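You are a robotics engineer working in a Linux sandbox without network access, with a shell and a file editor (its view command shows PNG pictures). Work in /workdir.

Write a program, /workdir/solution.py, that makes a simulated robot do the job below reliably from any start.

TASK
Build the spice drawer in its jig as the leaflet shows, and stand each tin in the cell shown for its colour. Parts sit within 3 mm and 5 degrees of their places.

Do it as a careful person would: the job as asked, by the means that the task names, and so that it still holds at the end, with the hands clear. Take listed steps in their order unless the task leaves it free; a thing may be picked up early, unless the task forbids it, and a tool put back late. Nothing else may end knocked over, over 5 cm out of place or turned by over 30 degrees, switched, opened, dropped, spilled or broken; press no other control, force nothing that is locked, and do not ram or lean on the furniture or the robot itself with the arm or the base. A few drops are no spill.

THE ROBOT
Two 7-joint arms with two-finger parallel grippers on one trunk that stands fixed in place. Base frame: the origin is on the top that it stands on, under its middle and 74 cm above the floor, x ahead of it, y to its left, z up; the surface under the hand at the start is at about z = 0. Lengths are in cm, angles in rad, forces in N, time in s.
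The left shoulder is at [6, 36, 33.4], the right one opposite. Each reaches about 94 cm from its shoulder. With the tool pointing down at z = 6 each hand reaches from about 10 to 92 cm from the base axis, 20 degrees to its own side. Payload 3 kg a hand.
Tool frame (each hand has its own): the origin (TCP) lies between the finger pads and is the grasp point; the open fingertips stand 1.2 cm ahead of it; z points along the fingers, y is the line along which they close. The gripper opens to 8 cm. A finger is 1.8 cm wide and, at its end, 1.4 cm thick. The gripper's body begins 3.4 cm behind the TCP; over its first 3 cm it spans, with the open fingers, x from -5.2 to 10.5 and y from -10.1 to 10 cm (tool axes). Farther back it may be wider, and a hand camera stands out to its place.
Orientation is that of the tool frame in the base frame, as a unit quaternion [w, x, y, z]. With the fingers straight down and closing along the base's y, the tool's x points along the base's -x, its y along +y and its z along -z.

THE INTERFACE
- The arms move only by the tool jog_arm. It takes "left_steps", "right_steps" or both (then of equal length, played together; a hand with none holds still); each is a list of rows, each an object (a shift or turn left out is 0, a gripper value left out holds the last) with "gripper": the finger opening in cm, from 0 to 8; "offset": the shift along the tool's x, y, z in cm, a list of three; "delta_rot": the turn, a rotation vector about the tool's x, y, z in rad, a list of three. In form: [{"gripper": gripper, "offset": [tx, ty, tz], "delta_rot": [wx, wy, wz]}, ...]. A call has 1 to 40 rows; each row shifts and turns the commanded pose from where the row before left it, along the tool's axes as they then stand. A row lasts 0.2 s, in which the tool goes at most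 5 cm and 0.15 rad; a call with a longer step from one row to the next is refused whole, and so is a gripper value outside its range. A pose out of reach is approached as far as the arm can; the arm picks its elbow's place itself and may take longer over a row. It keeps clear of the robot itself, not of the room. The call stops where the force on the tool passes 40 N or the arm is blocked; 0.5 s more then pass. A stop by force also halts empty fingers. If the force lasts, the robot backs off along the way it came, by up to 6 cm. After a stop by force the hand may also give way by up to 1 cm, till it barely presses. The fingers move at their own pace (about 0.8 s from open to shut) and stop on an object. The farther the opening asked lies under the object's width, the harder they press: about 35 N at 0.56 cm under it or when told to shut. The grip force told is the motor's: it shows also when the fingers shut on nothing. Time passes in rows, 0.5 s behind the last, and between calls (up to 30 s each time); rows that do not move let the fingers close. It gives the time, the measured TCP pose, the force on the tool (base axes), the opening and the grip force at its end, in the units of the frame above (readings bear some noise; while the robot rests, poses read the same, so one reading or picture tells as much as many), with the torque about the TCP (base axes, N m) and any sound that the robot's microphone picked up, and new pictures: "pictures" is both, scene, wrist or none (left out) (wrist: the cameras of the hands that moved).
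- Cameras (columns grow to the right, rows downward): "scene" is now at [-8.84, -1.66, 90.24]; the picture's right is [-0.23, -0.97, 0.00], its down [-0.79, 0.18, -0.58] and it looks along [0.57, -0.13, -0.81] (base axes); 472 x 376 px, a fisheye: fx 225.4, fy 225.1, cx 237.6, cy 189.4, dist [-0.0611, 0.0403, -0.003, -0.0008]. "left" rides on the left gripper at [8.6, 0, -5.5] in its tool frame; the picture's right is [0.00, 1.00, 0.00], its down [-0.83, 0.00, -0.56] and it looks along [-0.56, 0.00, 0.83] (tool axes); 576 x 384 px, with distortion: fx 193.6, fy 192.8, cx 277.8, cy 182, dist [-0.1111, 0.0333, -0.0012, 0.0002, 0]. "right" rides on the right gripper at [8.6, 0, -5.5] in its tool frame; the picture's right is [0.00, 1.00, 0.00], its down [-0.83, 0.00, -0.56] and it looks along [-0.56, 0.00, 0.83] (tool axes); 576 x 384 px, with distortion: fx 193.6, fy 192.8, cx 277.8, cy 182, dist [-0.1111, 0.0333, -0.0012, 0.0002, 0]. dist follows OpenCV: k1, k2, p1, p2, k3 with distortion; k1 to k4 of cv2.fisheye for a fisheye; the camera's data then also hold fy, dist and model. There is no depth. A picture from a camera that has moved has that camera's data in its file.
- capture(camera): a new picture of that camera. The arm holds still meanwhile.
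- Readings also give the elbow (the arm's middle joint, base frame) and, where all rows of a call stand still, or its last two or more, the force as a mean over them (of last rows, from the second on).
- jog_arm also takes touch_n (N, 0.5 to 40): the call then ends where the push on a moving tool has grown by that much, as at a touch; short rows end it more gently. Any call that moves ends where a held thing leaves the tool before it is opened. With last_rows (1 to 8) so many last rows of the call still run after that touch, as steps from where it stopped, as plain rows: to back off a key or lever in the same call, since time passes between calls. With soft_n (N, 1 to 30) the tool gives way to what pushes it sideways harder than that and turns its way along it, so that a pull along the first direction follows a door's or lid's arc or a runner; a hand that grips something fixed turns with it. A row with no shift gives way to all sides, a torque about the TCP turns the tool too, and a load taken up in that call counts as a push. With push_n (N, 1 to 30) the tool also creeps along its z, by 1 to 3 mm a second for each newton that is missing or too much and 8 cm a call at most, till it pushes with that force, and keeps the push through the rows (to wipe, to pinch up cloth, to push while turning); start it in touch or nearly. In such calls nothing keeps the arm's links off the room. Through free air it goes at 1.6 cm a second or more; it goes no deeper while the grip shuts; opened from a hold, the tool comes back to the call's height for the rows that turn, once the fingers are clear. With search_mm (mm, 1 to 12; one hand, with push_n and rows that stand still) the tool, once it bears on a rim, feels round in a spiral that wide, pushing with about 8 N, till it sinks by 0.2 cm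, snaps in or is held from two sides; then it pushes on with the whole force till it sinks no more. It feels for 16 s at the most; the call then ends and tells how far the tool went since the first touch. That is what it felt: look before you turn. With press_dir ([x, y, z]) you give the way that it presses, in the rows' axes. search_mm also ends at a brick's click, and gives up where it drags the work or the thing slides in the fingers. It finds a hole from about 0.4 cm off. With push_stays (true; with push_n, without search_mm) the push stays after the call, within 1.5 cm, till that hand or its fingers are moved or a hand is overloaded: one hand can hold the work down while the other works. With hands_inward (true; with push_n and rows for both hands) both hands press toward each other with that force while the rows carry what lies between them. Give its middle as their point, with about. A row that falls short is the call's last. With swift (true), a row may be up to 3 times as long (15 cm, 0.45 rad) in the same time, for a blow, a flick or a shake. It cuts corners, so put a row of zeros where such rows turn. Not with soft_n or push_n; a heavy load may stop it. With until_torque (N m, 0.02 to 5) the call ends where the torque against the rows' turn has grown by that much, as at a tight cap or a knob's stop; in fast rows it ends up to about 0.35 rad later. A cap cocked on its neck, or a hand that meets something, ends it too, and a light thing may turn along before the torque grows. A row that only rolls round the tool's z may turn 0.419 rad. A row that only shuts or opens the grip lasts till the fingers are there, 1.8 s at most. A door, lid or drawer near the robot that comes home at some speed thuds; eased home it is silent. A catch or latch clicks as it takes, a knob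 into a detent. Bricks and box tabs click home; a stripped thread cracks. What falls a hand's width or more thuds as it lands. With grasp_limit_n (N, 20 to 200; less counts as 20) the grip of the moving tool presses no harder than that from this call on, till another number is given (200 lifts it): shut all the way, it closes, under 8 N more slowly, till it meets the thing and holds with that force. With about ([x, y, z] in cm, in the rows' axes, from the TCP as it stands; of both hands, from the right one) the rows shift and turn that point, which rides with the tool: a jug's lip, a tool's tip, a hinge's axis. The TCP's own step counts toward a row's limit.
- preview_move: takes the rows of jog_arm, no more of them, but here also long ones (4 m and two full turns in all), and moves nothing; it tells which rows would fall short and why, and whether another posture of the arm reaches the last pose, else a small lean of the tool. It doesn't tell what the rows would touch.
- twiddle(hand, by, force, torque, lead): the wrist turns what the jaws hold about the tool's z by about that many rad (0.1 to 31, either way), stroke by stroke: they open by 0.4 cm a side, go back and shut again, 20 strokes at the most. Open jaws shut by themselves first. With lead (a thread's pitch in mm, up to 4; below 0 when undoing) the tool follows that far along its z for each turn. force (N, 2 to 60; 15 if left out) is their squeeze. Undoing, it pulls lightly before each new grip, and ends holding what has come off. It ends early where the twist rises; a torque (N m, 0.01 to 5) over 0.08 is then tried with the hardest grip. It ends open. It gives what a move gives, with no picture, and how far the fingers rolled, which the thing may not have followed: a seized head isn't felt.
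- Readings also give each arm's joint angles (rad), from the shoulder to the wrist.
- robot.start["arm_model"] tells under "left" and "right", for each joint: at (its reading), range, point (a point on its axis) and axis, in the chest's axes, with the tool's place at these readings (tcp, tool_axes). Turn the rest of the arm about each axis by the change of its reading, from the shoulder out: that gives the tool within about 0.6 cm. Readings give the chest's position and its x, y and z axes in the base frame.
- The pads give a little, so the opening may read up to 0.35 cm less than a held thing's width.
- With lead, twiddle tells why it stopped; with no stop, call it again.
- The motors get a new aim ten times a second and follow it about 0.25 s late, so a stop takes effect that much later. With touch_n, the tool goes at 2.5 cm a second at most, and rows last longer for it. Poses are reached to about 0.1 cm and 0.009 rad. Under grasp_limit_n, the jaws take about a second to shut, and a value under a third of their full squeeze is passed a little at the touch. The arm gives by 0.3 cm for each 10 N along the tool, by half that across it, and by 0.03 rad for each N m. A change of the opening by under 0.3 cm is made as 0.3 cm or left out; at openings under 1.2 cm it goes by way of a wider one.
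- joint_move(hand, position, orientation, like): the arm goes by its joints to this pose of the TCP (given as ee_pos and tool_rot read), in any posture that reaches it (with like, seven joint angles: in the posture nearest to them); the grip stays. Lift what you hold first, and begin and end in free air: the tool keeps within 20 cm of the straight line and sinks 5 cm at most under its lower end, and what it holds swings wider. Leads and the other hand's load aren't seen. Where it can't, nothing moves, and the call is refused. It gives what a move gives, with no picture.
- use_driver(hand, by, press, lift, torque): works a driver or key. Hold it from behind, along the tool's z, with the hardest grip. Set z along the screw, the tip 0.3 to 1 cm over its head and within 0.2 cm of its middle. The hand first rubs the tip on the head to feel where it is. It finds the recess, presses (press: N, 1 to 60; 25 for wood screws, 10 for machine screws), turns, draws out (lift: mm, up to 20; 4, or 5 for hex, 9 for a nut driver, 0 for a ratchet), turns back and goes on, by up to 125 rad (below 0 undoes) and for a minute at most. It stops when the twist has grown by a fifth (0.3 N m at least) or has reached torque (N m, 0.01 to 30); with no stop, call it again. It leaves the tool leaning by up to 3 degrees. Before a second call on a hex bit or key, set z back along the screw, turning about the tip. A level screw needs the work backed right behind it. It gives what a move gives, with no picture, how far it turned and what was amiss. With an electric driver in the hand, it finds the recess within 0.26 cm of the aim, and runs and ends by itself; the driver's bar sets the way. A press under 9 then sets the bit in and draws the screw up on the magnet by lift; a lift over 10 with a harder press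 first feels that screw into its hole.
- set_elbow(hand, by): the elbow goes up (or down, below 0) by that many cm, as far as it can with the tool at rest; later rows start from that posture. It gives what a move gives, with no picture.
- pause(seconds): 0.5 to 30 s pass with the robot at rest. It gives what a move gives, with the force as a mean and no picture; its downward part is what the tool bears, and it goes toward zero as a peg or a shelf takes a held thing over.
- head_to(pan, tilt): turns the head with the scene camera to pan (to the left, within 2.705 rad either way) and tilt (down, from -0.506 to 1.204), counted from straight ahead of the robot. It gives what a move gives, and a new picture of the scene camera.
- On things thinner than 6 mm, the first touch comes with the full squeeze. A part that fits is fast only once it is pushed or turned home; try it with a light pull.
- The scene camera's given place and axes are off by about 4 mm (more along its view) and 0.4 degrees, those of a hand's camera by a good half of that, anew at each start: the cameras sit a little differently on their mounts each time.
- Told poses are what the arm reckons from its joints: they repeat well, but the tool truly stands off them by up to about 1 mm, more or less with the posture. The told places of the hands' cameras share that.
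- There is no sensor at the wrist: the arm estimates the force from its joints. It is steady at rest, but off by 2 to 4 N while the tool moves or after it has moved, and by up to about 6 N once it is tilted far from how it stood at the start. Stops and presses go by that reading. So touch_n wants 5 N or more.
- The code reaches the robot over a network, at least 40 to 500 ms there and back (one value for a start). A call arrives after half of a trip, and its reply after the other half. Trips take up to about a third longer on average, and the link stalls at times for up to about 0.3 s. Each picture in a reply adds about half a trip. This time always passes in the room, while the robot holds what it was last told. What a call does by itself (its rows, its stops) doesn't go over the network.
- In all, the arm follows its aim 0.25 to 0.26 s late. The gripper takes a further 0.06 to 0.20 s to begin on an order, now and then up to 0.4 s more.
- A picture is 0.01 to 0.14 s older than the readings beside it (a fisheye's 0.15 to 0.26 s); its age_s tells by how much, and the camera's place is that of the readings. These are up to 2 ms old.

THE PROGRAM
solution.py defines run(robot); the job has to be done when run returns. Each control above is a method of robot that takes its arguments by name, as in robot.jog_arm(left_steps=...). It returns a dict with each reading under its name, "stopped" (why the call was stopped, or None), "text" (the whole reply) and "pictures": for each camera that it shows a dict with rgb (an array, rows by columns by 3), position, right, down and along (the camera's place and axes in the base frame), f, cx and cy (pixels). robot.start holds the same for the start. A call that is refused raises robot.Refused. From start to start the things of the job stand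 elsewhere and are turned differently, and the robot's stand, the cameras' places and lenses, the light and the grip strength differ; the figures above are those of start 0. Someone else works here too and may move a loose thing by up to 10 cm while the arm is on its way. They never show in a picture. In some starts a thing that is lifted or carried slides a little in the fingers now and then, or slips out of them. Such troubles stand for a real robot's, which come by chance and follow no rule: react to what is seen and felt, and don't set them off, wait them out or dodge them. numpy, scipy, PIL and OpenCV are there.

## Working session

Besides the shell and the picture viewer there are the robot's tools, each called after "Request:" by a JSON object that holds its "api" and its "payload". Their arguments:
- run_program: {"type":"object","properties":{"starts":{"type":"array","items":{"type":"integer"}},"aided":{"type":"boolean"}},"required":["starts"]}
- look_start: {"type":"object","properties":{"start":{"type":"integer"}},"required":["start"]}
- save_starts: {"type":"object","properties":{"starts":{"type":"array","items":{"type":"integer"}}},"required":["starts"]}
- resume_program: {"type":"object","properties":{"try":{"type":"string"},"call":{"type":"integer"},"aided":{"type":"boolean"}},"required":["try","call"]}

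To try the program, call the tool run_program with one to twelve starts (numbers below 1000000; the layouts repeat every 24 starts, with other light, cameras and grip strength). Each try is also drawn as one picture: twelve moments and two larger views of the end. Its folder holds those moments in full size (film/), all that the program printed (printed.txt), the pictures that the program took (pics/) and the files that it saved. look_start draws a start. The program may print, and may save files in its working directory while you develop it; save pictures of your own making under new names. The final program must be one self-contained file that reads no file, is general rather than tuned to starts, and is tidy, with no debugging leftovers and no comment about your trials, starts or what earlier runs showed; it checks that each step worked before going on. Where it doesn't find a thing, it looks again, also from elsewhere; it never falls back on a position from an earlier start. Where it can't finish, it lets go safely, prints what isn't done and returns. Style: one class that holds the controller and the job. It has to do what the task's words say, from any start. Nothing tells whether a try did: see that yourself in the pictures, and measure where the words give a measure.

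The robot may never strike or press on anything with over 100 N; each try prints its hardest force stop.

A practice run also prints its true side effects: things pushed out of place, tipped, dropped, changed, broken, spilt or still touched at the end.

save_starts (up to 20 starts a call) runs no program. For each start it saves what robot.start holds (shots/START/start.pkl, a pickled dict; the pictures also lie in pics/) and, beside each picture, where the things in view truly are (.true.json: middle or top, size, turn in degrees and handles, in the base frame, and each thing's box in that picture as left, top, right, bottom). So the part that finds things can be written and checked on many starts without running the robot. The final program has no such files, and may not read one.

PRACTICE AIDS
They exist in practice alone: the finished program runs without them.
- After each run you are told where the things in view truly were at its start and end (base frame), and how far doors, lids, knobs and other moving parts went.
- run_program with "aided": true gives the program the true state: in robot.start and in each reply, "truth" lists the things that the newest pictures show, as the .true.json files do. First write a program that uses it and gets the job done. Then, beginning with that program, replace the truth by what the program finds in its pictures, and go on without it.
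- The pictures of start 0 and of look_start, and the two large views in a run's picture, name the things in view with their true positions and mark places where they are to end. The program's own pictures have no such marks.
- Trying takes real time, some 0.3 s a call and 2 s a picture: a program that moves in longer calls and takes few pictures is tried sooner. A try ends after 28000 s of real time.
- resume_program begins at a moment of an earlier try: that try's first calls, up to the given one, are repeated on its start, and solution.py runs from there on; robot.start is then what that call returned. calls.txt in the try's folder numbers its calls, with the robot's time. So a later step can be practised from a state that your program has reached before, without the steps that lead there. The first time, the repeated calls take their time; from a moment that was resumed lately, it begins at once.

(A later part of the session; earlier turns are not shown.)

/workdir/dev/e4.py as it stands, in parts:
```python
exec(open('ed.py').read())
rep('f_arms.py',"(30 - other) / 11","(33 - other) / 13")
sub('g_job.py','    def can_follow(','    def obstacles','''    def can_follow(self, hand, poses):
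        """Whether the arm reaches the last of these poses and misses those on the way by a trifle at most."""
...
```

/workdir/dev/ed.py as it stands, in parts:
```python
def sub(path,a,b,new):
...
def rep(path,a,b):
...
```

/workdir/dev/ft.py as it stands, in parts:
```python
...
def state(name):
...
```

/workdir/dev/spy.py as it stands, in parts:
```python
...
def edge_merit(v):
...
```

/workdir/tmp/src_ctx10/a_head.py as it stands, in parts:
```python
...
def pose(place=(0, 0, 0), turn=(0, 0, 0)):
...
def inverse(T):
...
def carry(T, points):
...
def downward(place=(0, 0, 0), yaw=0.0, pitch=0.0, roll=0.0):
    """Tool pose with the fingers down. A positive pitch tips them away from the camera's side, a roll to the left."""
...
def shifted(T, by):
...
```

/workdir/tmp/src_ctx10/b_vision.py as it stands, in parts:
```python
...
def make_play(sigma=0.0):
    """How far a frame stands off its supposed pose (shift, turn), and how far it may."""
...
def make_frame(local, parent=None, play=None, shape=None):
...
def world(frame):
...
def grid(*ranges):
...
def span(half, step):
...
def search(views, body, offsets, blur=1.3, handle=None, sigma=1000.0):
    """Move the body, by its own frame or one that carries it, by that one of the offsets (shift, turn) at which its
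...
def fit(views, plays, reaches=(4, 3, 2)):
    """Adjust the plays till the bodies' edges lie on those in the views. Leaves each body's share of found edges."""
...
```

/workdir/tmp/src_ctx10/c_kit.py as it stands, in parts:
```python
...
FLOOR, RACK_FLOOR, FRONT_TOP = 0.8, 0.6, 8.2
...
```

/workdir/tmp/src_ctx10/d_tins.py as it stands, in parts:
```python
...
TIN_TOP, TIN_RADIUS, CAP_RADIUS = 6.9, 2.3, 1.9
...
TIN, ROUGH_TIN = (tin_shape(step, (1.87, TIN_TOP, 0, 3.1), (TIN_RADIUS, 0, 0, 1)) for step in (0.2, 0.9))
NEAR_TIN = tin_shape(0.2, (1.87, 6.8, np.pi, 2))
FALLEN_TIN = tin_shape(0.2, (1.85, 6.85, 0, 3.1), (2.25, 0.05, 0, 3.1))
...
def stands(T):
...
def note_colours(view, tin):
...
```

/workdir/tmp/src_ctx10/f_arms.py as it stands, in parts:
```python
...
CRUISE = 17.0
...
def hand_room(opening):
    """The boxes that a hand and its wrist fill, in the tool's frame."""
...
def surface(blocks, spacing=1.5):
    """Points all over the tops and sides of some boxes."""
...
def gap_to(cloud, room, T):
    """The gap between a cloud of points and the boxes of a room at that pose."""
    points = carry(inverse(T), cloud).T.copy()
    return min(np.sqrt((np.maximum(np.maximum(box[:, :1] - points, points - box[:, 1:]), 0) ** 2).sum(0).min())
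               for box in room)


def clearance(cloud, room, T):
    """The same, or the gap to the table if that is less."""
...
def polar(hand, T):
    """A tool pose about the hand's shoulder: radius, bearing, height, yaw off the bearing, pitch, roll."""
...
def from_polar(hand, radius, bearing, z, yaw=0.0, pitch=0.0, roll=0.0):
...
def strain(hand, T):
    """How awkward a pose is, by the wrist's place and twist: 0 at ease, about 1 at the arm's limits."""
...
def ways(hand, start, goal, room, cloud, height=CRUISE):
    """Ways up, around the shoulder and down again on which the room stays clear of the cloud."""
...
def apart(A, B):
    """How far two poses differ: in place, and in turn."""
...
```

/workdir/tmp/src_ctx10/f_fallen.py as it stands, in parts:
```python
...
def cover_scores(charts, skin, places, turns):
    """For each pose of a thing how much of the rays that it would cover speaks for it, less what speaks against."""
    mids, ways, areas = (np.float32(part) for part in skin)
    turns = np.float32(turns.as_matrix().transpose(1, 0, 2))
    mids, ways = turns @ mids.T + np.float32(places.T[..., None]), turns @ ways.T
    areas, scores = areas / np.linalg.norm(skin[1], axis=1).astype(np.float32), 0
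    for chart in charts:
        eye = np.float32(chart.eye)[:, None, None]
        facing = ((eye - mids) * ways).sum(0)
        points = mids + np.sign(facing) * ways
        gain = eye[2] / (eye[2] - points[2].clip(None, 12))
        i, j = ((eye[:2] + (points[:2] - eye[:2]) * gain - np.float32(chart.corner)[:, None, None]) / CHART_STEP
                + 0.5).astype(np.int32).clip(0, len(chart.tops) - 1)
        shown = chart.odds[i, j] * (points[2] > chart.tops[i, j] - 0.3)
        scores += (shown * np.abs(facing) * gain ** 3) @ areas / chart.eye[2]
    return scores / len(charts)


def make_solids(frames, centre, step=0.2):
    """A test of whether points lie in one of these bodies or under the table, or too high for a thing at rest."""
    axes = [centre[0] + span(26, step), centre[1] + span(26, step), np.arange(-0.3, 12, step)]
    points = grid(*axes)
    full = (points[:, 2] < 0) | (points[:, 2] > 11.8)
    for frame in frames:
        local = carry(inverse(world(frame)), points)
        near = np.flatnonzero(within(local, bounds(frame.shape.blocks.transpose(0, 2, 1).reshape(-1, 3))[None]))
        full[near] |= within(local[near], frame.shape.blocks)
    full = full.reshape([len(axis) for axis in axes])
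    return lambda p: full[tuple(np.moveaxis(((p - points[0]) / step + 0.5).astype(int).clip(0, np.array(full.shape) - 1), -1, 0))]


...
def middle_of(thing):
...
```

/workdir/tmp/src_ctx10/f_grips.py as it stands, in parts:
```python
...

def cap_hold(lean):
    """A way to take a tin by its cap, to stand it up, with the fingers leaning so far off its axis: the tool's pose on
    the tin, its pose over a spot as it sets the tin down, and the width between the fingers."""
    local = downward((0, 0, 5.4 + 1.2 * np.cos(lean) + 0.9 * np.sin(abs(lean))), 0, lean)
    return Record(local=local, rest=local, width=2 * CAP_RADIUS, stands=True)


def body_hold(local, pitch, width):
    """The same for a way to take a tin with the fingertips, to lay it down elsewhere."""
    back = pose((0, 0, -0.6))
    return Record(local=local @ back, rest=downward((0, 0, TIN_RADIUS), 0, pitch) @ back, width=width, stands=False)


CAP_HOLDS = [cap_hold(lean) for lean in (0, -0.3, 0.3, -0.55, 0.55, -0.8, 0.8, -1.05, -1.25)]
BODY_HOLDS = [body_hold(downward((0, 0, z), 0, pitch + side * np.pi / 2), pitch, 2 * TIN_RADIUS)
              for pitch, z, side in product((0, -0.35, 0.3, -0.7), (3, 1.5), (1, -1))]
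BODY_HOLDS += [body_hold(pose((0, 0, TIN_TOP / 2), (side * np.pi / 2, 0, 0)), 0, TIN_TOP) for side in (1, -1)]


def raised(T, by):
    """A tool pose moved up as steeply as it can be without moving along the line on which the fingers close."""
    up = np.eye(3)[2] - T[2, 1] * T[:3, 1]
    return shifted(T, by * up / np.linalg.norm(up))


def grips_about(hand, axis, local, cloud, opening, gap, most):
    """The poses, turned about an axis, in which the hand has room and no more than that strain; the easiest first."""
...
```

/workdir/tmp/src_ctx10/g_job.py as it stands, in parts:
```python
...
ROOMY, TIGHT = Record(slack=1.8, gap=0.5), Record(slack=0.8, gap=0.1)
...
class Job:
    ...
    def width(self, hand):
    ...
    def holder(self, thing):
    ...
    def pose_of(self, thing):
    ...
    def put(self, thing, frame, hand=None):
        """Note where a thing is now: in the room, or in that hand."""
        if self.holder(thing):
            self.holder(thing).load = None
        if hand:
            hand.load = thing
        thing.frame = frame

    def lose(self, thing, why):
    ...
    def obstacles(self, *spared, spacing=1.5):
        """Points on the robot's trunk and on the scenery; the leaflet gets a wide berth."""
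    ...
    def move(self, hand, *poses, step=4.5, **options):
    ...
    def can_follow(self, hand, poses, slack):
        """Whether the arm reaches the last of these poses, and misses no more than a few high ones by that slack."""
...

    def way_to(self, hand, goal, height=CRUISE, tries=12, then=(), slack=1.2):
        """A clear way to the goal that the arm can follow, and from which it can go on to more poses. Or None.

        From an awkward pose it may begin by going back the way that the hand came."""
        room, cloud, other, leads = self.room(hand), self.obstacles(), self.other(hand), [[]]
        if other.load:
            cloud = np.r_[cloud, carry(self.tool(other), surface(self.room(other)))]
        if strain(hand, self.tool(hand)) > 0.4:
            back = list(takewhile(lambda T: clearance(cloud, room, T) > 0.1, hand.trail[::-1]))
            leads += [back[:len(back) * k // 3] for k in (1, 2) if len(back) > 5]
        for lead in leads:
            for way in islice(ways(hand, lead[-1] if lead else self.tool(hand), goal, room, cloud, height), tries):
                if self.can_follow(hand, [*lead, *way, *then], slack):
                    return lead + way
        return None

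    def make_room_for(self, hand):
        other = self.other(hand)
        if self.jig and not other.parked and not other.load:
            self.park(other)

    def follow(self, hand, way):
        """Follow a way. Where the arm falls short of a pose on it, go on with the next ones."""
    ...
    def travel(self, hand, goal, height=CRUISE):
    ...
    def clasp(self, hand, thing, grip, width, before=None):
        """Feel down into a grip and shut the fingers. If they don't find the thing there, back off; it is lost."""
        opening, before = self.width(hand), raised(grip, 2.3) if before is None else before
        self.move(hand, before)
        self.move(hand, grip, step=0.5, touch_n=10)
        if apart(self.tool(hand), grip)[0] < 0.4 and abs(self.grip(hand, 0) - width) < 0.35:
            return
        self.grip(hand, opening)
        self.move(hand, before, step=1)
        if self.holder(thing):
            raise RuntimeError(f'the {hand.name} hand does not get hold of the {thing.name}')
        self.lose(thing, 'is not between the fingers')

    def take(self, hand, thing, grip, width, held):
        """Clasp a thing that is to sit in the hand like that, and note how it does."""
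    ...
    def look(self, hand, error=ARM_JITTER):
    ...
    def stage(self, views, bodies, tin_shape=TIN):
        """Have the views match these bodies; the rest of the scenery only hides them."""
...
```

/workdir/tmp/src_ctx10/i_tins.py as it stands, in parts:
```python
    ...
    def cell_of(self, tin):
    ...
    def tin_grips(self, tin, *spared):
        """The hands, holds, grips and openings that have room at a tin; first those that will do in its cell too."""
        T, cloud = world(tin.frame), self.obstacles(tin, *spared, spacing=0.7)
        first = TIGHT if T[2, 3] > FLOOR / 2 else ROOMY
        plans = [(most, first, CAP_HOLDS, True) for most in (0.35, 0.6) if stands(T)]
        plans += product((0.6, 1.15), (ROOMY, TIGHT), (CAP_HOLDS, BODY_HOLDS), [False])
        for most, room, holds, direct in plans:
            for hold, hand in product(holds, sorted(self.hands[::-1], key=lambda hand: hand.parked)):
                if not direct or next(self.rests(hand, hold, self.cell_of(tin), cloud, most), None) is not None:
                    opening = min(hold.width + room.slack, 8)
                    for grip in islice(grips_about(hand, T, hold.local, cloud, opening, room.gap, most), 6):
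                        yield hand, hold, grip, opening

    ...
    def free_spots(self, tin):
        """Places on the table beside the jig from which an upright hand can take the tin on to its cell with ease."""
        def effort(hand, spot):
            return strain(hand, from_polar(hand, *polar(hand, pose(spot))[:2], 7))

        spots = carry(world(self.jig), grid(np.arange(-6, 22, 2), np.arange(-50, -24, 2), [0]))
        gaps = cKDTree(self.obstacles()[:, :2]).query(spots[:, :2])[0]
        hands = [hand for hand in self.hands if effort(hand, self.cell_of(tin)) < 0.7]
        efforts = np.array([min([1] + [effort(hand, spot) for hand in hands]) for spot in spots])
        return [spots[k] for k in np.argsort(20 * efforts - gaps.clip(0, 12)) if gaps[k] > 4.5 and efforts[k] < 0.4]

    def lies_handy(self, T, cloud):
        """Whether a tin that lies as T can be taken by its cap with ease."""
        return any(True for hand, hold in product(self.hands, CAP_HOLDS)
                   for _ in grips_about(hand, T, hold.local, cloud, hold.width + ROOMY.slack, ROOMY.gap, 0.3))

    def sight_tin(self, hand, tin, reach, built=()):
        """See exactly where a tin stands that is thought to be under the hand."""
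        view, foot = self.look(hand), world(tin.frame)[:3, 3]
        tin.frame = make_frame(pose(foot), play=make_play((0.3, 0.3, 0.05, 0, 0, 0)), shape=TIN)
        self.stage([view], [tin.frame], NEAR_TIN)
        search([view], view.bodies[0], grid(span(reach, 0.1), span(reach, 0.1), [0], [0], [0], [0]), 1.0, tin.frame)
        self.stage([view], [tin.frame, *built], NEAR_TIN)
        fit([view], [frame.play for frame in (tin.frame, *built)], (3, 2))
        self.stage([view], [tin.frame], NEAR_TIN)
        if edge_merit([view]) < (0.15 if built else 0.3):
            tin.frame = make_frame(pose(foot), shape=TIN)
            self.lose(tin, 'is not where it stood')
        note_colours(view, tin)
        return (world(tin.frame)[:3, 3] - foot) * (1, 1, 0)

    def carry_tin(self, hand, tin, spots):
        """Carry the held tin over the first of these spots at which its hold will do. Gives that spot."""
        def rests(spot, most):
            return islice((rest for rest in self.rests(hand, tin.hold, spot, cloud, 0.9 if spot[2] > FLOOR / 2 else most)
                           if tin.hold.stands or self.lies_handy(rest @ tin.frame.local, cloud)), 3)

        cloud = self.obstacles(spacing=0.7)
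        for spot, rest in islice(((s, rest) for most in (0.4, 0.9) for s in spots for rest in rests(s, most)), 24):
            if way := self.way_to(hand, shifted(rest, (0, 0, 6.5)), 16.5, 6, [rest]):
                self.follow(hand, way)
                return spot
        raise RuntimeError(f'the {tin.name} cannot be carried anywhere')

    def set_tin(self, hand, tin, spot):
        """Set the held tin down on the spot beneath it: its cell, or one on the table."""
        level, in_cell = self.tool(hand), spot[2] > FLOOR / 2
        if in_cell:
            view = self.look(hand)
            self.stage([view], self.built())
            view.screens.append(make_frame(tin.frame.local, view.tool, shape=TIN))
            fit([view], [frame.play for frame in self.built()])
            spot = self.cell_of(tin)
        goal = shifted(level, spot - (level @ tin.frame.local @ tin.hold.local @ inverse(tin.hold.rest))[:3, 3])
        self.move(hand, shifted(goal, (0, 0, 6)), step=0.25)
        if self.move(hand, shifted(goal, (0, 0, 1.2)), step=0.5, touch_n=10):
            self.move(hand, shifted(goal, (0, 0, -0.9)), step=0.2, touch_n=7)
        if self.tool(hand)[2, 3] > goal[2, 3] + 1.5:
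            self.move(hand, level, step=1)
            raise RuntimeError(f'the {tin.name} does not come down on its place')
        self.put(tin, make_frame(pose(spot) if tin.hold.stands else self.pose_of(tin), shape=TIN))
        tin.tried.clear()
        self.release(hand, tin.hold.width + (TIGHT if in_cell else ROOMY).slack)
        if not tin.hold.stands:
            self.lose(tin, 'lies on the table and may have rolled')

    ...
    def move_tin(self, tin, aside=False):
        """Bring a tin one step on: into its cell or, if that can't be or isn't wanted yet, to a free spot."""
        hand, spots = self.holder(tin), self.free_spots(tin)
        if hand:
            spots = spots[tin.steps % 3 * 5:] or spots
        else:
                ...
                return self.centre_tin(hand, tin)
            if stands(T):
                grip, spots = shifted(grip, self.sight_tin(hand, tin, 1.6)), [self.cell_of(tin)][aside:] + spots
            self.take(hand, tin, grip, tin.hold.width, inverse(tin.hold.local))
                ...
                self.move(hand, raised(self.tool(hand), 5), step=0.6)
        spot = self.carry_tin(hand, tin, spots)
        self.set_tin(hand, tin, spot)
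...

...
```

```bash
cd /workdir && head -c 1500 runs/033_start76/printed.txt | cut -c1-120; sed -n '/^def search/,/^def /p;/^def make_frame/,/^def make_shape/p;/^def edge_merit/,/^def /p' src/b_vision.py; sed -n 60,119p src/d_tins.py | sed -n '/def note_colours/,/^def /p'
```

```text
(0, 0, 0) right hand would fall short: row 1, 2, 3, 4 (row 1: the arm would meet the robot's body; short by 2.7 cm and 0
(2, 1, 0) every row is in reach
(4, 2, 0) every row is in reach
(-2, -1, 0) right hand would fall short: row 1, 2, 3, 4 (row 1: the arm would meet the robot's body; short by 3.1 cm and
(1, -3, 0) right hand would fall short: row 1, 2, 3, 4 (row 1: the arm would meet the robot's body; short by 3.1 cm and 
(-1, 3, 0) right hand would fall short: row 1, 2, 3, 4 (row 1: the arm would meet the robot's body; short by 3.0 cm and 
level every row is in reach
fine right hand would fall short: row 3, 4, 5, 6, 7, 8, 9, 10, 11, 12, 13, 14, 15, 16, 17, 18, 19, 20, 21, 22, 23, 24 (r
elbow [1.97, -0.511, -1.929, 2.831, -1.25, 0.319, 1.358] [20.09, -49.6, 59.5] [36.08, -20.83, 7.59]
(0, 0, 0) right hand would fall short: row 1, 2, 3, 4 (row 1: the arm would meet the robot's body; short by 3.0 cm and 0
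(2, 1, 0) every row is in reach
(4, 2, 0) every row is in reach
(-2, -1, 0) right hand would fall short: row 1, 2, 3, 4 (row 1: the arm would meet the robot's body; short by 3.2 cm and
(1, -3, 0) right hand would fall short: row 1, 2, 3, 4 (row 1: the arm would meet the robot's body; short by 3.4 cm 
def make_frame(local, parent=None, play=None, shape=None):
    return Record(local=local, parent=parent, play=play or make_play(), shape=shape)


def relative(frame):
    return frame.local @ pose(frame.play.off[:3], frame.play.off[3:])


def world(frame):
    return world(frame.parent) @ relative(frame) if frame.parent else relative(frame)


def rebase(frame, sigma=None):
    """Take the frame's present pose as its supposed one."""
    frame.local, frame.play.off = relative(frame), np.zeros(6)
    if sigma is not None:
        frame.play.sigma = np.zeros(6) + sigma


def chain(frame):
    return [frame] + chain(frame.parent) if frame else []


def meets(body, eye, points):
    """On the way from the eye (0) to each point (1) and on: where the body is met."""
    back = inverse(world(body))
    eye = carry(back, eye)
    rates, first = 1 / ((carry(back, points) - eye).T.copy() + 1e-9), np.full(len(points), np.inf)
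    for low, high in (body.shape.blocks + [0.01, -0.01] - eye[:, None]).transpose(0, 2, 1)[..., None]:
        a, b = low * rates, high * rates
        enter, leave = np.minimum(a, b).max(0), np.maximum(a, b).min(0)
        first = np.where((enter < leave) & (leave > 0) & (enter < first), enter, first)
    return first


# ---------------------------------------------------------------- pictures

def told_pose(picture):
    T = pose(picture['position'])
    T[:3, :3] = Rotation.from_matrix(np.c_[picture['right'], picture['down'], picture['along']]).as_matrix()
    return T


def make_view(picture, camera, tool=None):
    """A picture with its camera's frame, the bodies to match in it, and the screens that only stand in the way."""
    return Record(rgb=picture['rgb'].astype(np.float32), camera=camera, tool=tool, bodies=[],
                  screens=[tool] if tool else [], fisheye=picture.get('model') == 'fisheye',
                  focal=np.array([picture['f'], picture.get('fy', picture['f'])]),
                  centre=np.array([picture['cx'], picture['cy']]), dist=np.array(picture['dist'], float))


def eye_of(view):
    return world(view.camera)[:3, 3]


def project(view, points):
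    x, y, z = np.moveaxis(carry(inverse(world(view.camera)), points), -1, 0)
    if view.fisheye:
        r = np.hypot(x, y) + 1e-9
        angle = np.minimum(np.arctan2(r, z), 1.5)
        gain = angle * np.polyval(np.r_[view.dist[::-1], 1], angle ** 2) / r
        return np.stack([x * gain, y * gain], -1) * view.focal + view.centre
    k1, k2, p1, p2, k3 = view.dist
    z = np.maximum(z, 0.2 * np.hypot(x, y) + 1e-6)
    x, y = x / z, y / z
    r2 = x * x + y * y
    gain = 1 + r2 * (k1 + r2 * (k2 + r2 * k3))
    return np.stack([x * gain + 2 * p1 * x * y + p2 * (r2 + 2 * x * x),
                     y * gain + 2 * p2 * x * y + p1 * (r2 + 2 * y * y)], -1) * view.focal + view.centre


def sample(image, pixels):
    """The image's values at an array of pixel places."""
    flat = pixels.reshape(-1, 2).astype(np.float32)
    grid = np.pad(flat, ((0, 1024 - len(flat) % 1024), (0, 0))).reshape(-1, 1024, 2)
    values = cv2.remap(image, grid, None, cv2.INTER_LINEAR, borderMode=cv2.BORDER_REPLICATE)
    return values.reshape(-1, image.shape[2])[:len(flat)].reshape(*pixels.shape[:-1], image.shape[2])


def in_picture(view, pixels):
    inside = ((pixels > 4) & (pixels < np.array(view.rgb.shape[1::-1]) - 5)).all(-1)
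    if view.fisheye:
        inside &= np.linalg.norm((pixels - view.centre) / view.focal, axis=-1) < 0.98
    return inside


def sees(view, points):
    seen, eye = in_picture(view, project(view, points)), eye_of(view)
    for body in view.bodies + view.screens:
        seen[seen] = meets(body, eye, points[seen]) >= 1
    return seen


def edge_normals(view, points, axes):
    """Where edge points lie in the picture, and the direction across the edge there."""
    pixels = project(view, points)
    along = project(view, points + 0.01 * axes) - pixels
    along /= np.linalg.norm(along, axis=-1, keepdims=True) + 1e-12
    return pixels, along[..., ::-1] * [1, -1]


def visible_edges(view, gap=2.5, pitch=5):
    """For each body the edge points in sight that no like edge runs close to: points, directions, line numbers."""
    found = []
    for body in view.bodies:
        T = world(body)
        points, axes = carry(T, body.shape.points), body.shape.axes @ T[:3, :3].T
        rays = points - eye_of(view)
        broadside = np.abs((rays * axes).sum(1)) < 0.96 * np.linalg.norm(rays, axis=1)
        index = np.flatnonzero(sees(view, points) & broadside)
        found.append((index, *edge_normals(view, points[index], axes[index])))
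    pixels, normals = (np.concatenate([f[i] for f in found]) for i in (1, 2))
    i, j = cKDTree(pixels).query_pairs(gap + 2.5, output_type='ndarray').T
    apart = np.abs(((pixels[j] - pixels[i]) * normals[i]).sum(1))
    close = (apart > 0.7) & (apart < gap) & (np.abs((normals[i] * normals[j]).sum(1)) > 0.9)
    alone = ~np.isin(np.arange(len(pixels)), np.r_[i[close], j[close]])
    edges = []
    for body, (index, pixels, _) in zip(view.bodies, found):
        keep, alone = alone[:len(index)], alone[len(index):]
        cells = np.c_[body.shape.lines[index], pixels // pitch][keep]
        index = index[keep][np.unique(cells, axis=0, return_index=True)[1]]
        edges.append((body.shape.points[index], body.shape.axes[index], body.shape.lines[index]))
    return edges


def snap(view, pixels, normals, reach):
    """The offset along each normal to the likeliest colour step, and how far to trust it (0 to 1)."""
    steps = np.arange(-reach - 3, reach + 3.01, 0.5)
    normals = normals[:, None, None]
    across = pixels[:, None, None] + normals * steps[:, None, None]
    strip = sample(view.rgb, across + normals[..., ::-1] * [1, -1] * np.array([[-1.5], [0], [1.5]])).mean(2)
    slope = 2 * np.linalg.norm(gaussian_filter1d(strip, 1.6, axis=1, order=1, mode='nearest'), axis=-1)
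    clear = slope / (0.025 * strip.mean((1, 2)) + 1.5)[:, None]
    peak = (slope >= np.roll(slope, 1, 1)) & (slope >= np.roll(slope, -1, 1)) & (np.abs(steps) <= reach)
    best = (peak * np.sqrt(clear) * np.exp(-(steps / reach) ** 2)).argmax(1).clip(1, len(steps) - 2)
    row = np.arange(len(pixels))
    before, top, after = (slope[row, best + k] for k in (-1, 0, 1))
    offset = steps[best] + 0.25 * ((after - before) / np.maximum(2 * top - before - after, 1e-6)).clip(-1, 1)
    return offset, peak[row, best] * ((clear[row, best] - 0.6) / 2).clip(0, 1)


def slopes_of(view, blur):
    """The picture's colour gradients, in units of what just shows as an edge."""
    image = cv2.GaussianBlur(view.rgb, (0, 0), blur)
    unit = (0.025 * cv2.GaussianBlur(image.mean(-1), (0, 0), 3) + 1.5)[..., None] * 8 / max(blur, 1)
    return [cv2.Sobel(image, cv2.CV_32F, a, 1 - a) / unit for a in (1, 0)]


def support(view, points, axes, slopes):
    """For each edge point whether the picture shows an edge there that runs its way (1) or across it (-1)."""
    pixels, normals = edge_normals(view, points, axes)
    du, dv = (sample(s, pixels) for s in slopes)
    across = np.linalg.norm(du * normals[..., :1] + dv * normals[..., 1:], axis=-1)
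    along = np.linalg.norm(du * normals[..., 1:] - dv * normals[..., :1], axis=-1)
    return in_picture(view, pixels) * (across - along) / (np.hypot(across, along) + 1)


def grid(*ranges):
    return np.stack(np.meshgrid(*ranges, indexing='ij'), -1).reshape(-1, len(ranges)).astype(float)


def span(half, step):
    return np.arange(-round(half / step), round(half / step) + 1) * step


def search(views, body, offsets, blur=1.3, handle=None, sigma=1000.0):
def search(views, body, offsets, blur=1.3, handle=None, sigma=1000.0):
    """Move the body, by its own frame or one that carries it, by that one of the offsets (shift, turn) at which its
    """Move the body, by its own frame or one that carries it, by that one of the offsets (shift, turn) at which its
    edges show best. Offsets beyond sigma need clear evidence."""
    edges show best. Offsets beyond sigma need clear evidence."""
    handle = handle or body
    handle = handle or body
    T, turns = world(handle), Rotation.from_rotvec(offsets[:, 3:]).as_matrix().transpose(0, 2, 1)
    T, turns = world(handle), Rotation.from_rotvec(offsets[:, 3:]).as_matrix().transpose(0, 2, 1)
    inner, total = inverse(T) @ world(body), -0.4 * np.log1p(((offsets / sigma) ** 2).sum(1))
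    inner, total = inverse(T) @ world(body), -0.4 * np.log1p(((offsets / sigma) ** 2).sum(1))
    for view in views:
    for view in views:
        points, axes, lines = next(e for b, e in zip(view.bodies, visible_edges(view, 1, 7)) if b is body)
        points, axes, lines = next(e for b, e in zip(view.bodies, visible_edges(view, 1, 7)) if b is body)
        points, axes, slopes = carry(inner, points), axes @ inner[:3, :3].T, slopes_of(view, blur)
        points, axes, slopes = carry(inner, points), axes @ inner[:3, :3].T, slopes_of(view, blur)
        for part in np.array_split(np.arange(len(offsets)), 1 + len(offsets) * len(points) // 300000):
        for part in np.array_split(np.arange(len(offsets)), 1 + len(offsets) * len(points) // 300000):
            total[part] += support(view, carry(T, points @ turns[part] + offsets[part, None, :3]),
            total[part] += support(view, carry(T, points @ turns[part] + offsets[part, None, :3]),
                                   axes @ turns[part] @ T[:3, :3].T, slopes) @ np.bincount(lines)[lines] ** -0.5
                                   axes @ turns[part] @ T[:3, :3].T, slopes) @ np.bincount(lines)[lines] ** -0.5
    best = offsets[total.argmax()]
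    best = offsets[total.argmax()]
    rebase(handle)
    rebase(handle)
    handle.local = handle.local @ pose(best[:3], best[3:])
    handle.local = handle.local @ pose(best[:3], best[3:])
    return total.max()
    return total.max()




def fit(views, plays, reaches=(4, 3, 2)):
def fit(views, plays, reaches=(4, 3, 2)):
    """Adjust the plays till the bodies' edges lie on those in the views. Leaves each body's share of found edges."""
    plays = list({id(play): play for play in plays}.values())
    slots = {id(play): slice(6 * k, 6 * k + 6) for k, play in enumerate(plays)}
    prior = np.concatenate([np.maximum(play.sigma, 1e-6) for play in plays]) ** -2.0
    for reach in reaches:
        matches = []
        for view in views:
            for body, (points, axes, lines) in zip(view.bodies, visible_edges(view)):
                body.hits = []
                if len(points):
                    T = world(body)
                    pixels, normals = edge_normals(view, carry(T, points), axes @ T[:3, :3].T)
                    offset, trust = snap(view, pixels, normals, reach)
                    crowd = 1 + np.bincount(lines)[lines] / 6
                    matches.append((view, body, points, pixels + normals * offset[:, None], normals, trust, crowd))
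        for last in (False, False, True):
            H, g = np.diag(prior), -prior * np.concatenate([play.off for play in plays])
            for view, body, points, goals, normals, trust, crowd in matches:
                points = carry(world(body), points)
                pixels = project(view, points)
                miss = ((goals - pixels) * normals).sum(1)
                rate = ((project(view, points + 0.001 * np.eye(3)[:, None]) - pixels) * normals).sum(-1).T / 0.001
                J = np.zeros((len(points), len(prior)))
                for sign, frames in ((1, chain(body)), (-1, chain(view.camera))):
                    for frame in (f for f in frames if id(f.play) in slots):
                        T = world(frame)
                        J[:, slots[id(frame.play)]] += sign * np.c_[
                            rate @ T[:3, :3] @ pose(turn=-frame.play.off[3:])[:3, :3],
                            np.cross(points - T[:3, 3], rate) @ T[:3, :3]]
                weight = 2 * trust / crowd / (1 + (miss / (0.35 * reach)) ** 2)
                H += J.T @ (J * weight[:, None])
                g += J.T @ (weight * miss)
                if last:
                    body.hits.extend((np.abs(miss) < 1.2) & (trust > 0.15))
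            step = np.linalg.solve(H, g)
            for play in plays:
                play.off += step[slots[id(play)]]
    spread = np.sqrt(np.diag(np.linalg.inv(H)))
    for play in plays:
        play.error = spread[slots[id(play)]]


def found_share(*bodies):
    hits = [hit for body in bodies for hit in body.hits]
    return sum(hits) / max(len(hits), 15)


def edge_merit(views):
def edge_merit(views):
    """How well the edges of the views' bodies show, from 0 to 1."""
    """How well the edges of the views' bodies show, from 0 to 1."""
    shown = []
    shown = []
    for view in views:
    for view in views:
        for body, (points, axes, _) in zip(view.bodies, visible_edges(view, 1, 3)):
        for body, (points, axes, _) in zip(view.bodies, visible_edges(view, 1, 3)):
            if len(points):
            if len(points):
                T = world(body)
                T = world(body)
                offset, trust = snap(view, *edge_normals(view, carry(T, points), axes @ T[:3, :3].T), 3)
                offset, trust = snap(view, *edge_normals(view, carry(T, points), axes @ T[:3, :3].T), 3)
                shown.extend(np.sqrt(trust) * np.exp(-offset ** 2))
                shown.extend(np.sqrt(trust) * np.exp(-offset ** 2))
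    return sum(shown) / (len(shown) + 8 * len(views))
    return sum(shown) / (len(shown) + 8 * len(views))
def note_colours(view, tin):
    points = carry(world(tin.frame), ring(1.4, TIN_TOP, span(3, 0.2)))
    tin.colours = np.r_[tin.colours, colours_on(view, tin.frame, (0.6, 1.4, 2.2, 3, 3.8, 4.3)),
                        sample(view.rgb, project(view, points[sees(view, points)]))]
```

```bash
cd /workdir/dev && python - <<'E'
from ed import *
rep('f_arms.py', """    return min(np.sqrt((np.maximum(np.maximum(box[:, :1] - points, points - box[:, 1:]), 0) ** 2).sum(0).min())
               for box in room)
""", """    outside = (np.maximum(np.maximum(box[:, :1] - points, points - box[:, 1:]), 0) for box in room)
    return np.sqrt(min((part ** 2).sum(0).min(initial=1e4) for part in outside))
""")
sub('g_job.py', "    def way_to(", "    def make_room_for", '''    def leads(self, hand, room, cloud):
        """How a way may begin: at once; from an awkward pose by going back the way that the hand came; and where the
        hand cannot rise, by levelling it or by a step outward."""
        tool = self.tool(hand)
        yield []
        if strain(hand, tool) > 0.4:
            back = list(takewhile(lambda T: clearance(cloud, room, T) > 0.1, hand.trail[::-1]))
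            yield from (back[:len(back) * k // 3] for k in (1, 2) if len(back) > 5)
        if tool[2, 3] < 14 and not self.can_follow(hand, [shifted(tool, (0, 0, z)) for z in (3, 6, 9)], 1):
            stop = polar(hand, tool)
            steps = [from_polar(hand, *stop + by) for by in ((0, 0, 1, 0, 0, -stop[5]), (3, 0, 4, 0, 0, 0))]
            yield from ([T] for T in steps if clearance(cloud, room, T) > 0.1)

    def way_to(self, hand, goal, height=CRUISE, tries=12, then=(), slack=1.2):
        """A clear way to the goal that the arm can follow, and from which it can go on to more poses. Or None."""
        room, cloud, other = self.room(hand), self.obstacles(), self.other(hand)
        if other.load:
            cloud = np.r_[cloud, carry(self.tool(other), surface(self.room(other)))]
        for lead in self.leads(hand, room, cloud):
            for way in islice(ways(hand, lead[-1] if lead else self.tool(hand), goal, room, cloud, height), tries):
                if self.can_follow(hand, [*lead, *way, *then], slack):
                    return lead + way
        return None

''')
sub('g_job.py', "        opening, before = self.width(hand), raised", "        if self.holder(thing):\n            raise RuntimeError(f'the {hand.name} hand does not get hold", '''        opening, start = self.width(hand), self.tool(hand)
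        before = raised(grip, 2.3) if before is None else before
        if self.move(hand, before, step=0.5, touch_n=10):
            self.move(hand, grip, step=0.5, touch_n=10)
        if apart(self.tool(hand), grip)[0] < 0.4 and abs(self.grip(hand, 0) - width) < 0.35:
            return
        self.grip(hand, opening)
        self.move(hand, shifted(self.tool(hand), (before - grip)[:3, 3]), start, step=1)
''')
sub('f_grips.py', "def cap_hold(", "def raised(", '''def cap_hold(lean):
    """A way to take a tin by its cap, to stand it up, with the fingers leaning so far off its axis: the tool's pose on
    the tin, its pose over a spot as it sets the tin down, and the width between the fingers."""
    local = downward((0, 0, 5.4 + 1.2 * np.cos(lean) + 0.9 * np.sin(abs(lean))), 0, lean)
    return Record(local=local, rest=local, width=2 * CAP_RADIUS, stands=True, passes=False)


def body_hold(local, pitch, width, passes=False):
    """The same for a way to take a lying tin with the fingertips: to pass it to the other hand if that has room at
    its cap, else to lay it down elsewhere."""
    back = pose((0, 0, -0.6))
    return Record(local=local @ back, rest=downward((0, 0, TIN_RADIUS), 0, pitch) @ back, width=width, stands=False,
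                  passes=passes)


def side_hold(side, pitch, z, passes=False):
    return body_hold(downward((0, 0, z), 0, pitch + side * np.pi / 2), pitch, 2 * TIN_RADIUS, passes)


CAP_HOLDS = [cap_hold(lean) for lean in (0, -0.3, 0.3, -0.55, 0.55, -0.8, 0.8, -1.05, -1.25)]
PASS_HOLDS = [side_hold(1, *hold, True) for hold in ((0, 2.8), (0, 1.5), (0.3, 3), (0.3, 1.5), (-0.3, 1.5))]
LAY_HOLDS = [side_hold(side, pitch, z) for pitch, z, side in product((0, -0.35, 0.3, -0.7), (3, 1.5), (-1, 1))]
LAY_HOLDS += [body_hold(pose((0, 0, TIN_TOP / 2), (side * np.pi / 2, 0, 0)), 0, TIN_TOP) for side in (1, -1)]


''')
rep('i_tins.py', "        plans += product((0.6, 1.15), (ROOMY, TIGHT), (CAP_HOLDS, BODY_HOLDS), [False])\n",
 "        plans += [(most, room, holds, False) for most, kinds in product((0.6, 1.15), ((PASS_HOLDS, CAP_HOLDS), (LAY_HOLDS,)))\n                  for room, holds in product((ROOMY, TIGHT), kinds)]\n")
rep('i_tins.py', "grid(np.arange(-6, 22, 2), np.arange(-50, -24, 2), [0])", "grid(np.arange(-6, 30, 2), np.arange(-46, -23, 2), [0])")
sub('i_tins.py', "    def lies_handy", "    def set_tin", '''    def lies_handy(self, T, cloud):
        """Whether a tin that lies as T can be taken with ease in a hold by which it gets upright."""
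        return any(True for hand, hold in product(self.hands, PASS_HOLDS + CAP_HOLDS)
                   for _ in grips_about(hand, T, hold.local, cloud, hold.width + ROOMY.slack, 0.7, 0.3))

    def sight_tin(self, hand, tin, reach, built=()):
        """See exactly where a tin is that is thought to be under the hand. Gives how far off that was."""
        view, T = self.look(hand), world(tin.frame)
        place = make_frame(pose(T[:3, 3]), play=make_play((0.3, 0.3, 0.05, 0, 0, 0)))
        tin.frame, outline = make_frame(shifted(T, -T[:3, 3]), place, shape=TIN), NEAR_TIN if stands(T) else FALLEN_TIN
        self.stage([view], [tin.frame], outline)
        search([view], view.bodies[0], grid(span(reach, 0.1), span(reach, 0.1), [0], [0], [0], [0]), 1.0, place)
        self.stage([view], [tin.frame, *built], outline)
        fit([view], [frame.play for frame in (place, *built)], (3, 2))
        self.stage([view], [tin.frame], outline)
        if edge_merit([view]) < (0.15 if built else 0.3):
            tin.frame = make_frame(T, shape=TIN)
            self.lose(tin, 'is not where it was')
        if stands(T):
            note_colours(view, tin)
        return (world(tin.frame) - T)[:3, 3] * (1, 1, 0)

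    def aim(self, hand, tin, grip):
        """Correct a grip by how the tin shows under the hand. A tin that lies on the table is followed while it rolls."""
        T = world(tin.frame)
        if stands(T):
            return shifted(grip, self.sight_tin(hand, tin, 1.6))
        if (T @ middle_of(tin))[2, 3] > TIN_RADIUS + 0.4:
            return grip
        for _ in range(6):
            rolled = self.sight_tin(hand, tin, 2.2)
            grip = shifted(grip, rolled)
            if np.linalg.norm(rolled) < 0.2:
                return grip
            self.move(hand, raised(grip, 5), step=0.3, touch_n=10)
        return self.lose(tin, 'keeps rolling')

    def pass_tin(self, giver, tin):
        """Turn up the cap of a tin that is held by its body, and take it over by that with the other hand."""
        taker, hold = self.other(giver), CAP_HOLDS[0]
        self.travel(giver, downward((40, -2 * giver.side, 22), -1.7 * giver.side, np.pi / 2), 22)
        grip = self.pose_of(tin) @ pose(turn=(0, 0, np.pi)) @ hold.local
        self.grip(taker, hold.width + 2.5)
        self.travel(taker, raised(grip, 5), 30)
        self.take(taker, tin, grip, hold.width, inverse(hold.local))
        tin.hold = hold
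        self.grip(giver, 8)
        self.move(giver, self.tool(giver) @ pose((0, 0, -9)), step=2)
        return taker

    def carry_tin(self, hand, tin, spots):
        """Carry the held tin over the first of these spots at which its hold will do. Gives that spot."""
        def rests(spot, choosy):
            poses = self.rests(hand, tin.hold, spot, cloud, 0.4 if choosy and spot[2] < FLOOR / 2 else 0.9)
            return islice((T for T in poses if tin.hold.stands or not choosy or self.lies_handy(T @ tin.frame.local, cloud)), 3)

        self.make_room_for(hand)
        cloud = self.obstacles(spacing=0.7)
        for spot, rest in islice(((s, T) for choosy in (True, False) for s in spots for T in rests(s, choosy)), 24):
            if way := self.way_to(hand, shifted(rest, (0, 0, 6.5)), 16.5, 6, [rest]):
                self.follow(hand, way)
                return spot
        raise RuntimeError(f'the {tin.name} cannot be carried anywhere')

''')
sub('i_tins.py', "            if stands(T):\n                grip, spots = shifted(grip", "        spot = self.carry_tin(hand, tin, spots)", '''            self.take(hand, tin, self.aim(hand, tin, grip), tin.hold.width, inverse(tin.hold.local))
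            if not stands(T):
                self.move(hand, raised(self.tool(hand), 5), step=0.6)
            if stands(T) or tin.hold.passes:
                spots = [self.cell_of(tin)][aside:] + spots
            if tin.hold.passes:
                hand = self.pass_tin(hand, tin)
''')
rep('f_fallen.py', "np.arange(-0.3, 12, step)]", "np.arange(-0.3, 14.6, step)]")
rep('f_fallen.py', "(points[:, 2] > 11.8)", "(points[:, 2] > 14.3)")
rep('f_fallen.py', "points[2].clip(None, 12)", "points[2].clip(None, 14)")
E
cd .. && ./mk.sh dev/spy.py && export OMP_NUM_THREADS=1 OPENBLAS_NUM_THREADS=1 && cat > dev/z1.py <<'E'
exec(open('/workdir/dev/ft.py').read())
for name in ('032_start80_703','032_start77_504'):
  job=state(name); cloud=job.obstacles()
  for giver in job.hands:
    taker=job.other(giver); G=downward((40,-2*giver.side,22),-1.7*giver.side,np.pi/2)
    print(name,giver.name,'clear %.1f'%clearance(cloud,hand_room(4.5),G),polar(giver,G),'strain %.2f'%strain(giver,G))
    if '80' in name:
      for h in PASS_HOLDS:
        T=G@inverse(h.local); grip=T@pose(turn=(0,0,np.pi))@CAP_HOLDS[0].local
        gc=carry(G,surface(hand_room(4.5),.5))
        print('   cap',T[:3,2],'gap %.2f'%min(gap_to(gc,hand_room(6.3),raised(grip,u)) for u in (0,2,5)),polar(taker,grip),'strain %.2f'%strain(taker,grip))
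E
python dev/z1.py
```

```text
032_start80_703 left clear 3.5 [50.99  -0.841 22.    -0.859  1.571  0.   ] strain 0.02
   cap [0. 0. 1.] gap 1.70 [47.609  0.778 25.8    0.664  0.     0.   ] strain 0.01
   cap [0. 0. 1.] gap 2.94 [47.609  0.778 27.1    0.664  0.     0.   ] strain 0.01
   cap [-0.038 -0.293  0.955] gap 1.36 [46.776  0.764 25.439  0.678  0.3    0.   ] strain 0.01
   cap [-0.038 -0.293  0.955] gap 2.86 [46.432  0.758 26.872  0.684  0.3    0.   ] strain 0.01
   cap [0.038 0.293 0.955] gap 1.70 [48.805  0.797 26.872  0.645 -0.3   -0.   ] strain 0.01
032_start80_703 right clear 5.0 [50.99   0.841 22.     0.859  1.571  0.   ] strain 0.02
   cap [ 0. -0.  1.] gap 1.70 [47.609 -0.778 25.8   -0.664  0.     0.   ] strain 0.01
   cap [ 0. -0.  1.] gap 2.94 [47.609 -0.778 27.1   -0.664  0.     0.   ] strain 0.01
   cap [-0.038  0.293  0.955] gap 1.36 [46.776 -0.764 25.439 -0.678  0.3    0.   ] strain 0.01
   cap [-0.038  0.293  0.955] gap 2.86 [46.432 -0.758 26.872 -0.684  0.3    0.   ] strain 0.01
   cap [ 0.038 -0.293  0.955] gap 1.70 [48.805 -0.797 26.872 -0.645 -0.3   -0.   ] strain 0.01
032_start77_504 left clear 5.0 [50.983 -0.841 22.    -0.859  1.571  0.   ] strain 0.02
032_start77_504 right clear 6.2 [50.998  0.841 22.     0.859  1.571  0.   ] strain 0.02
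```

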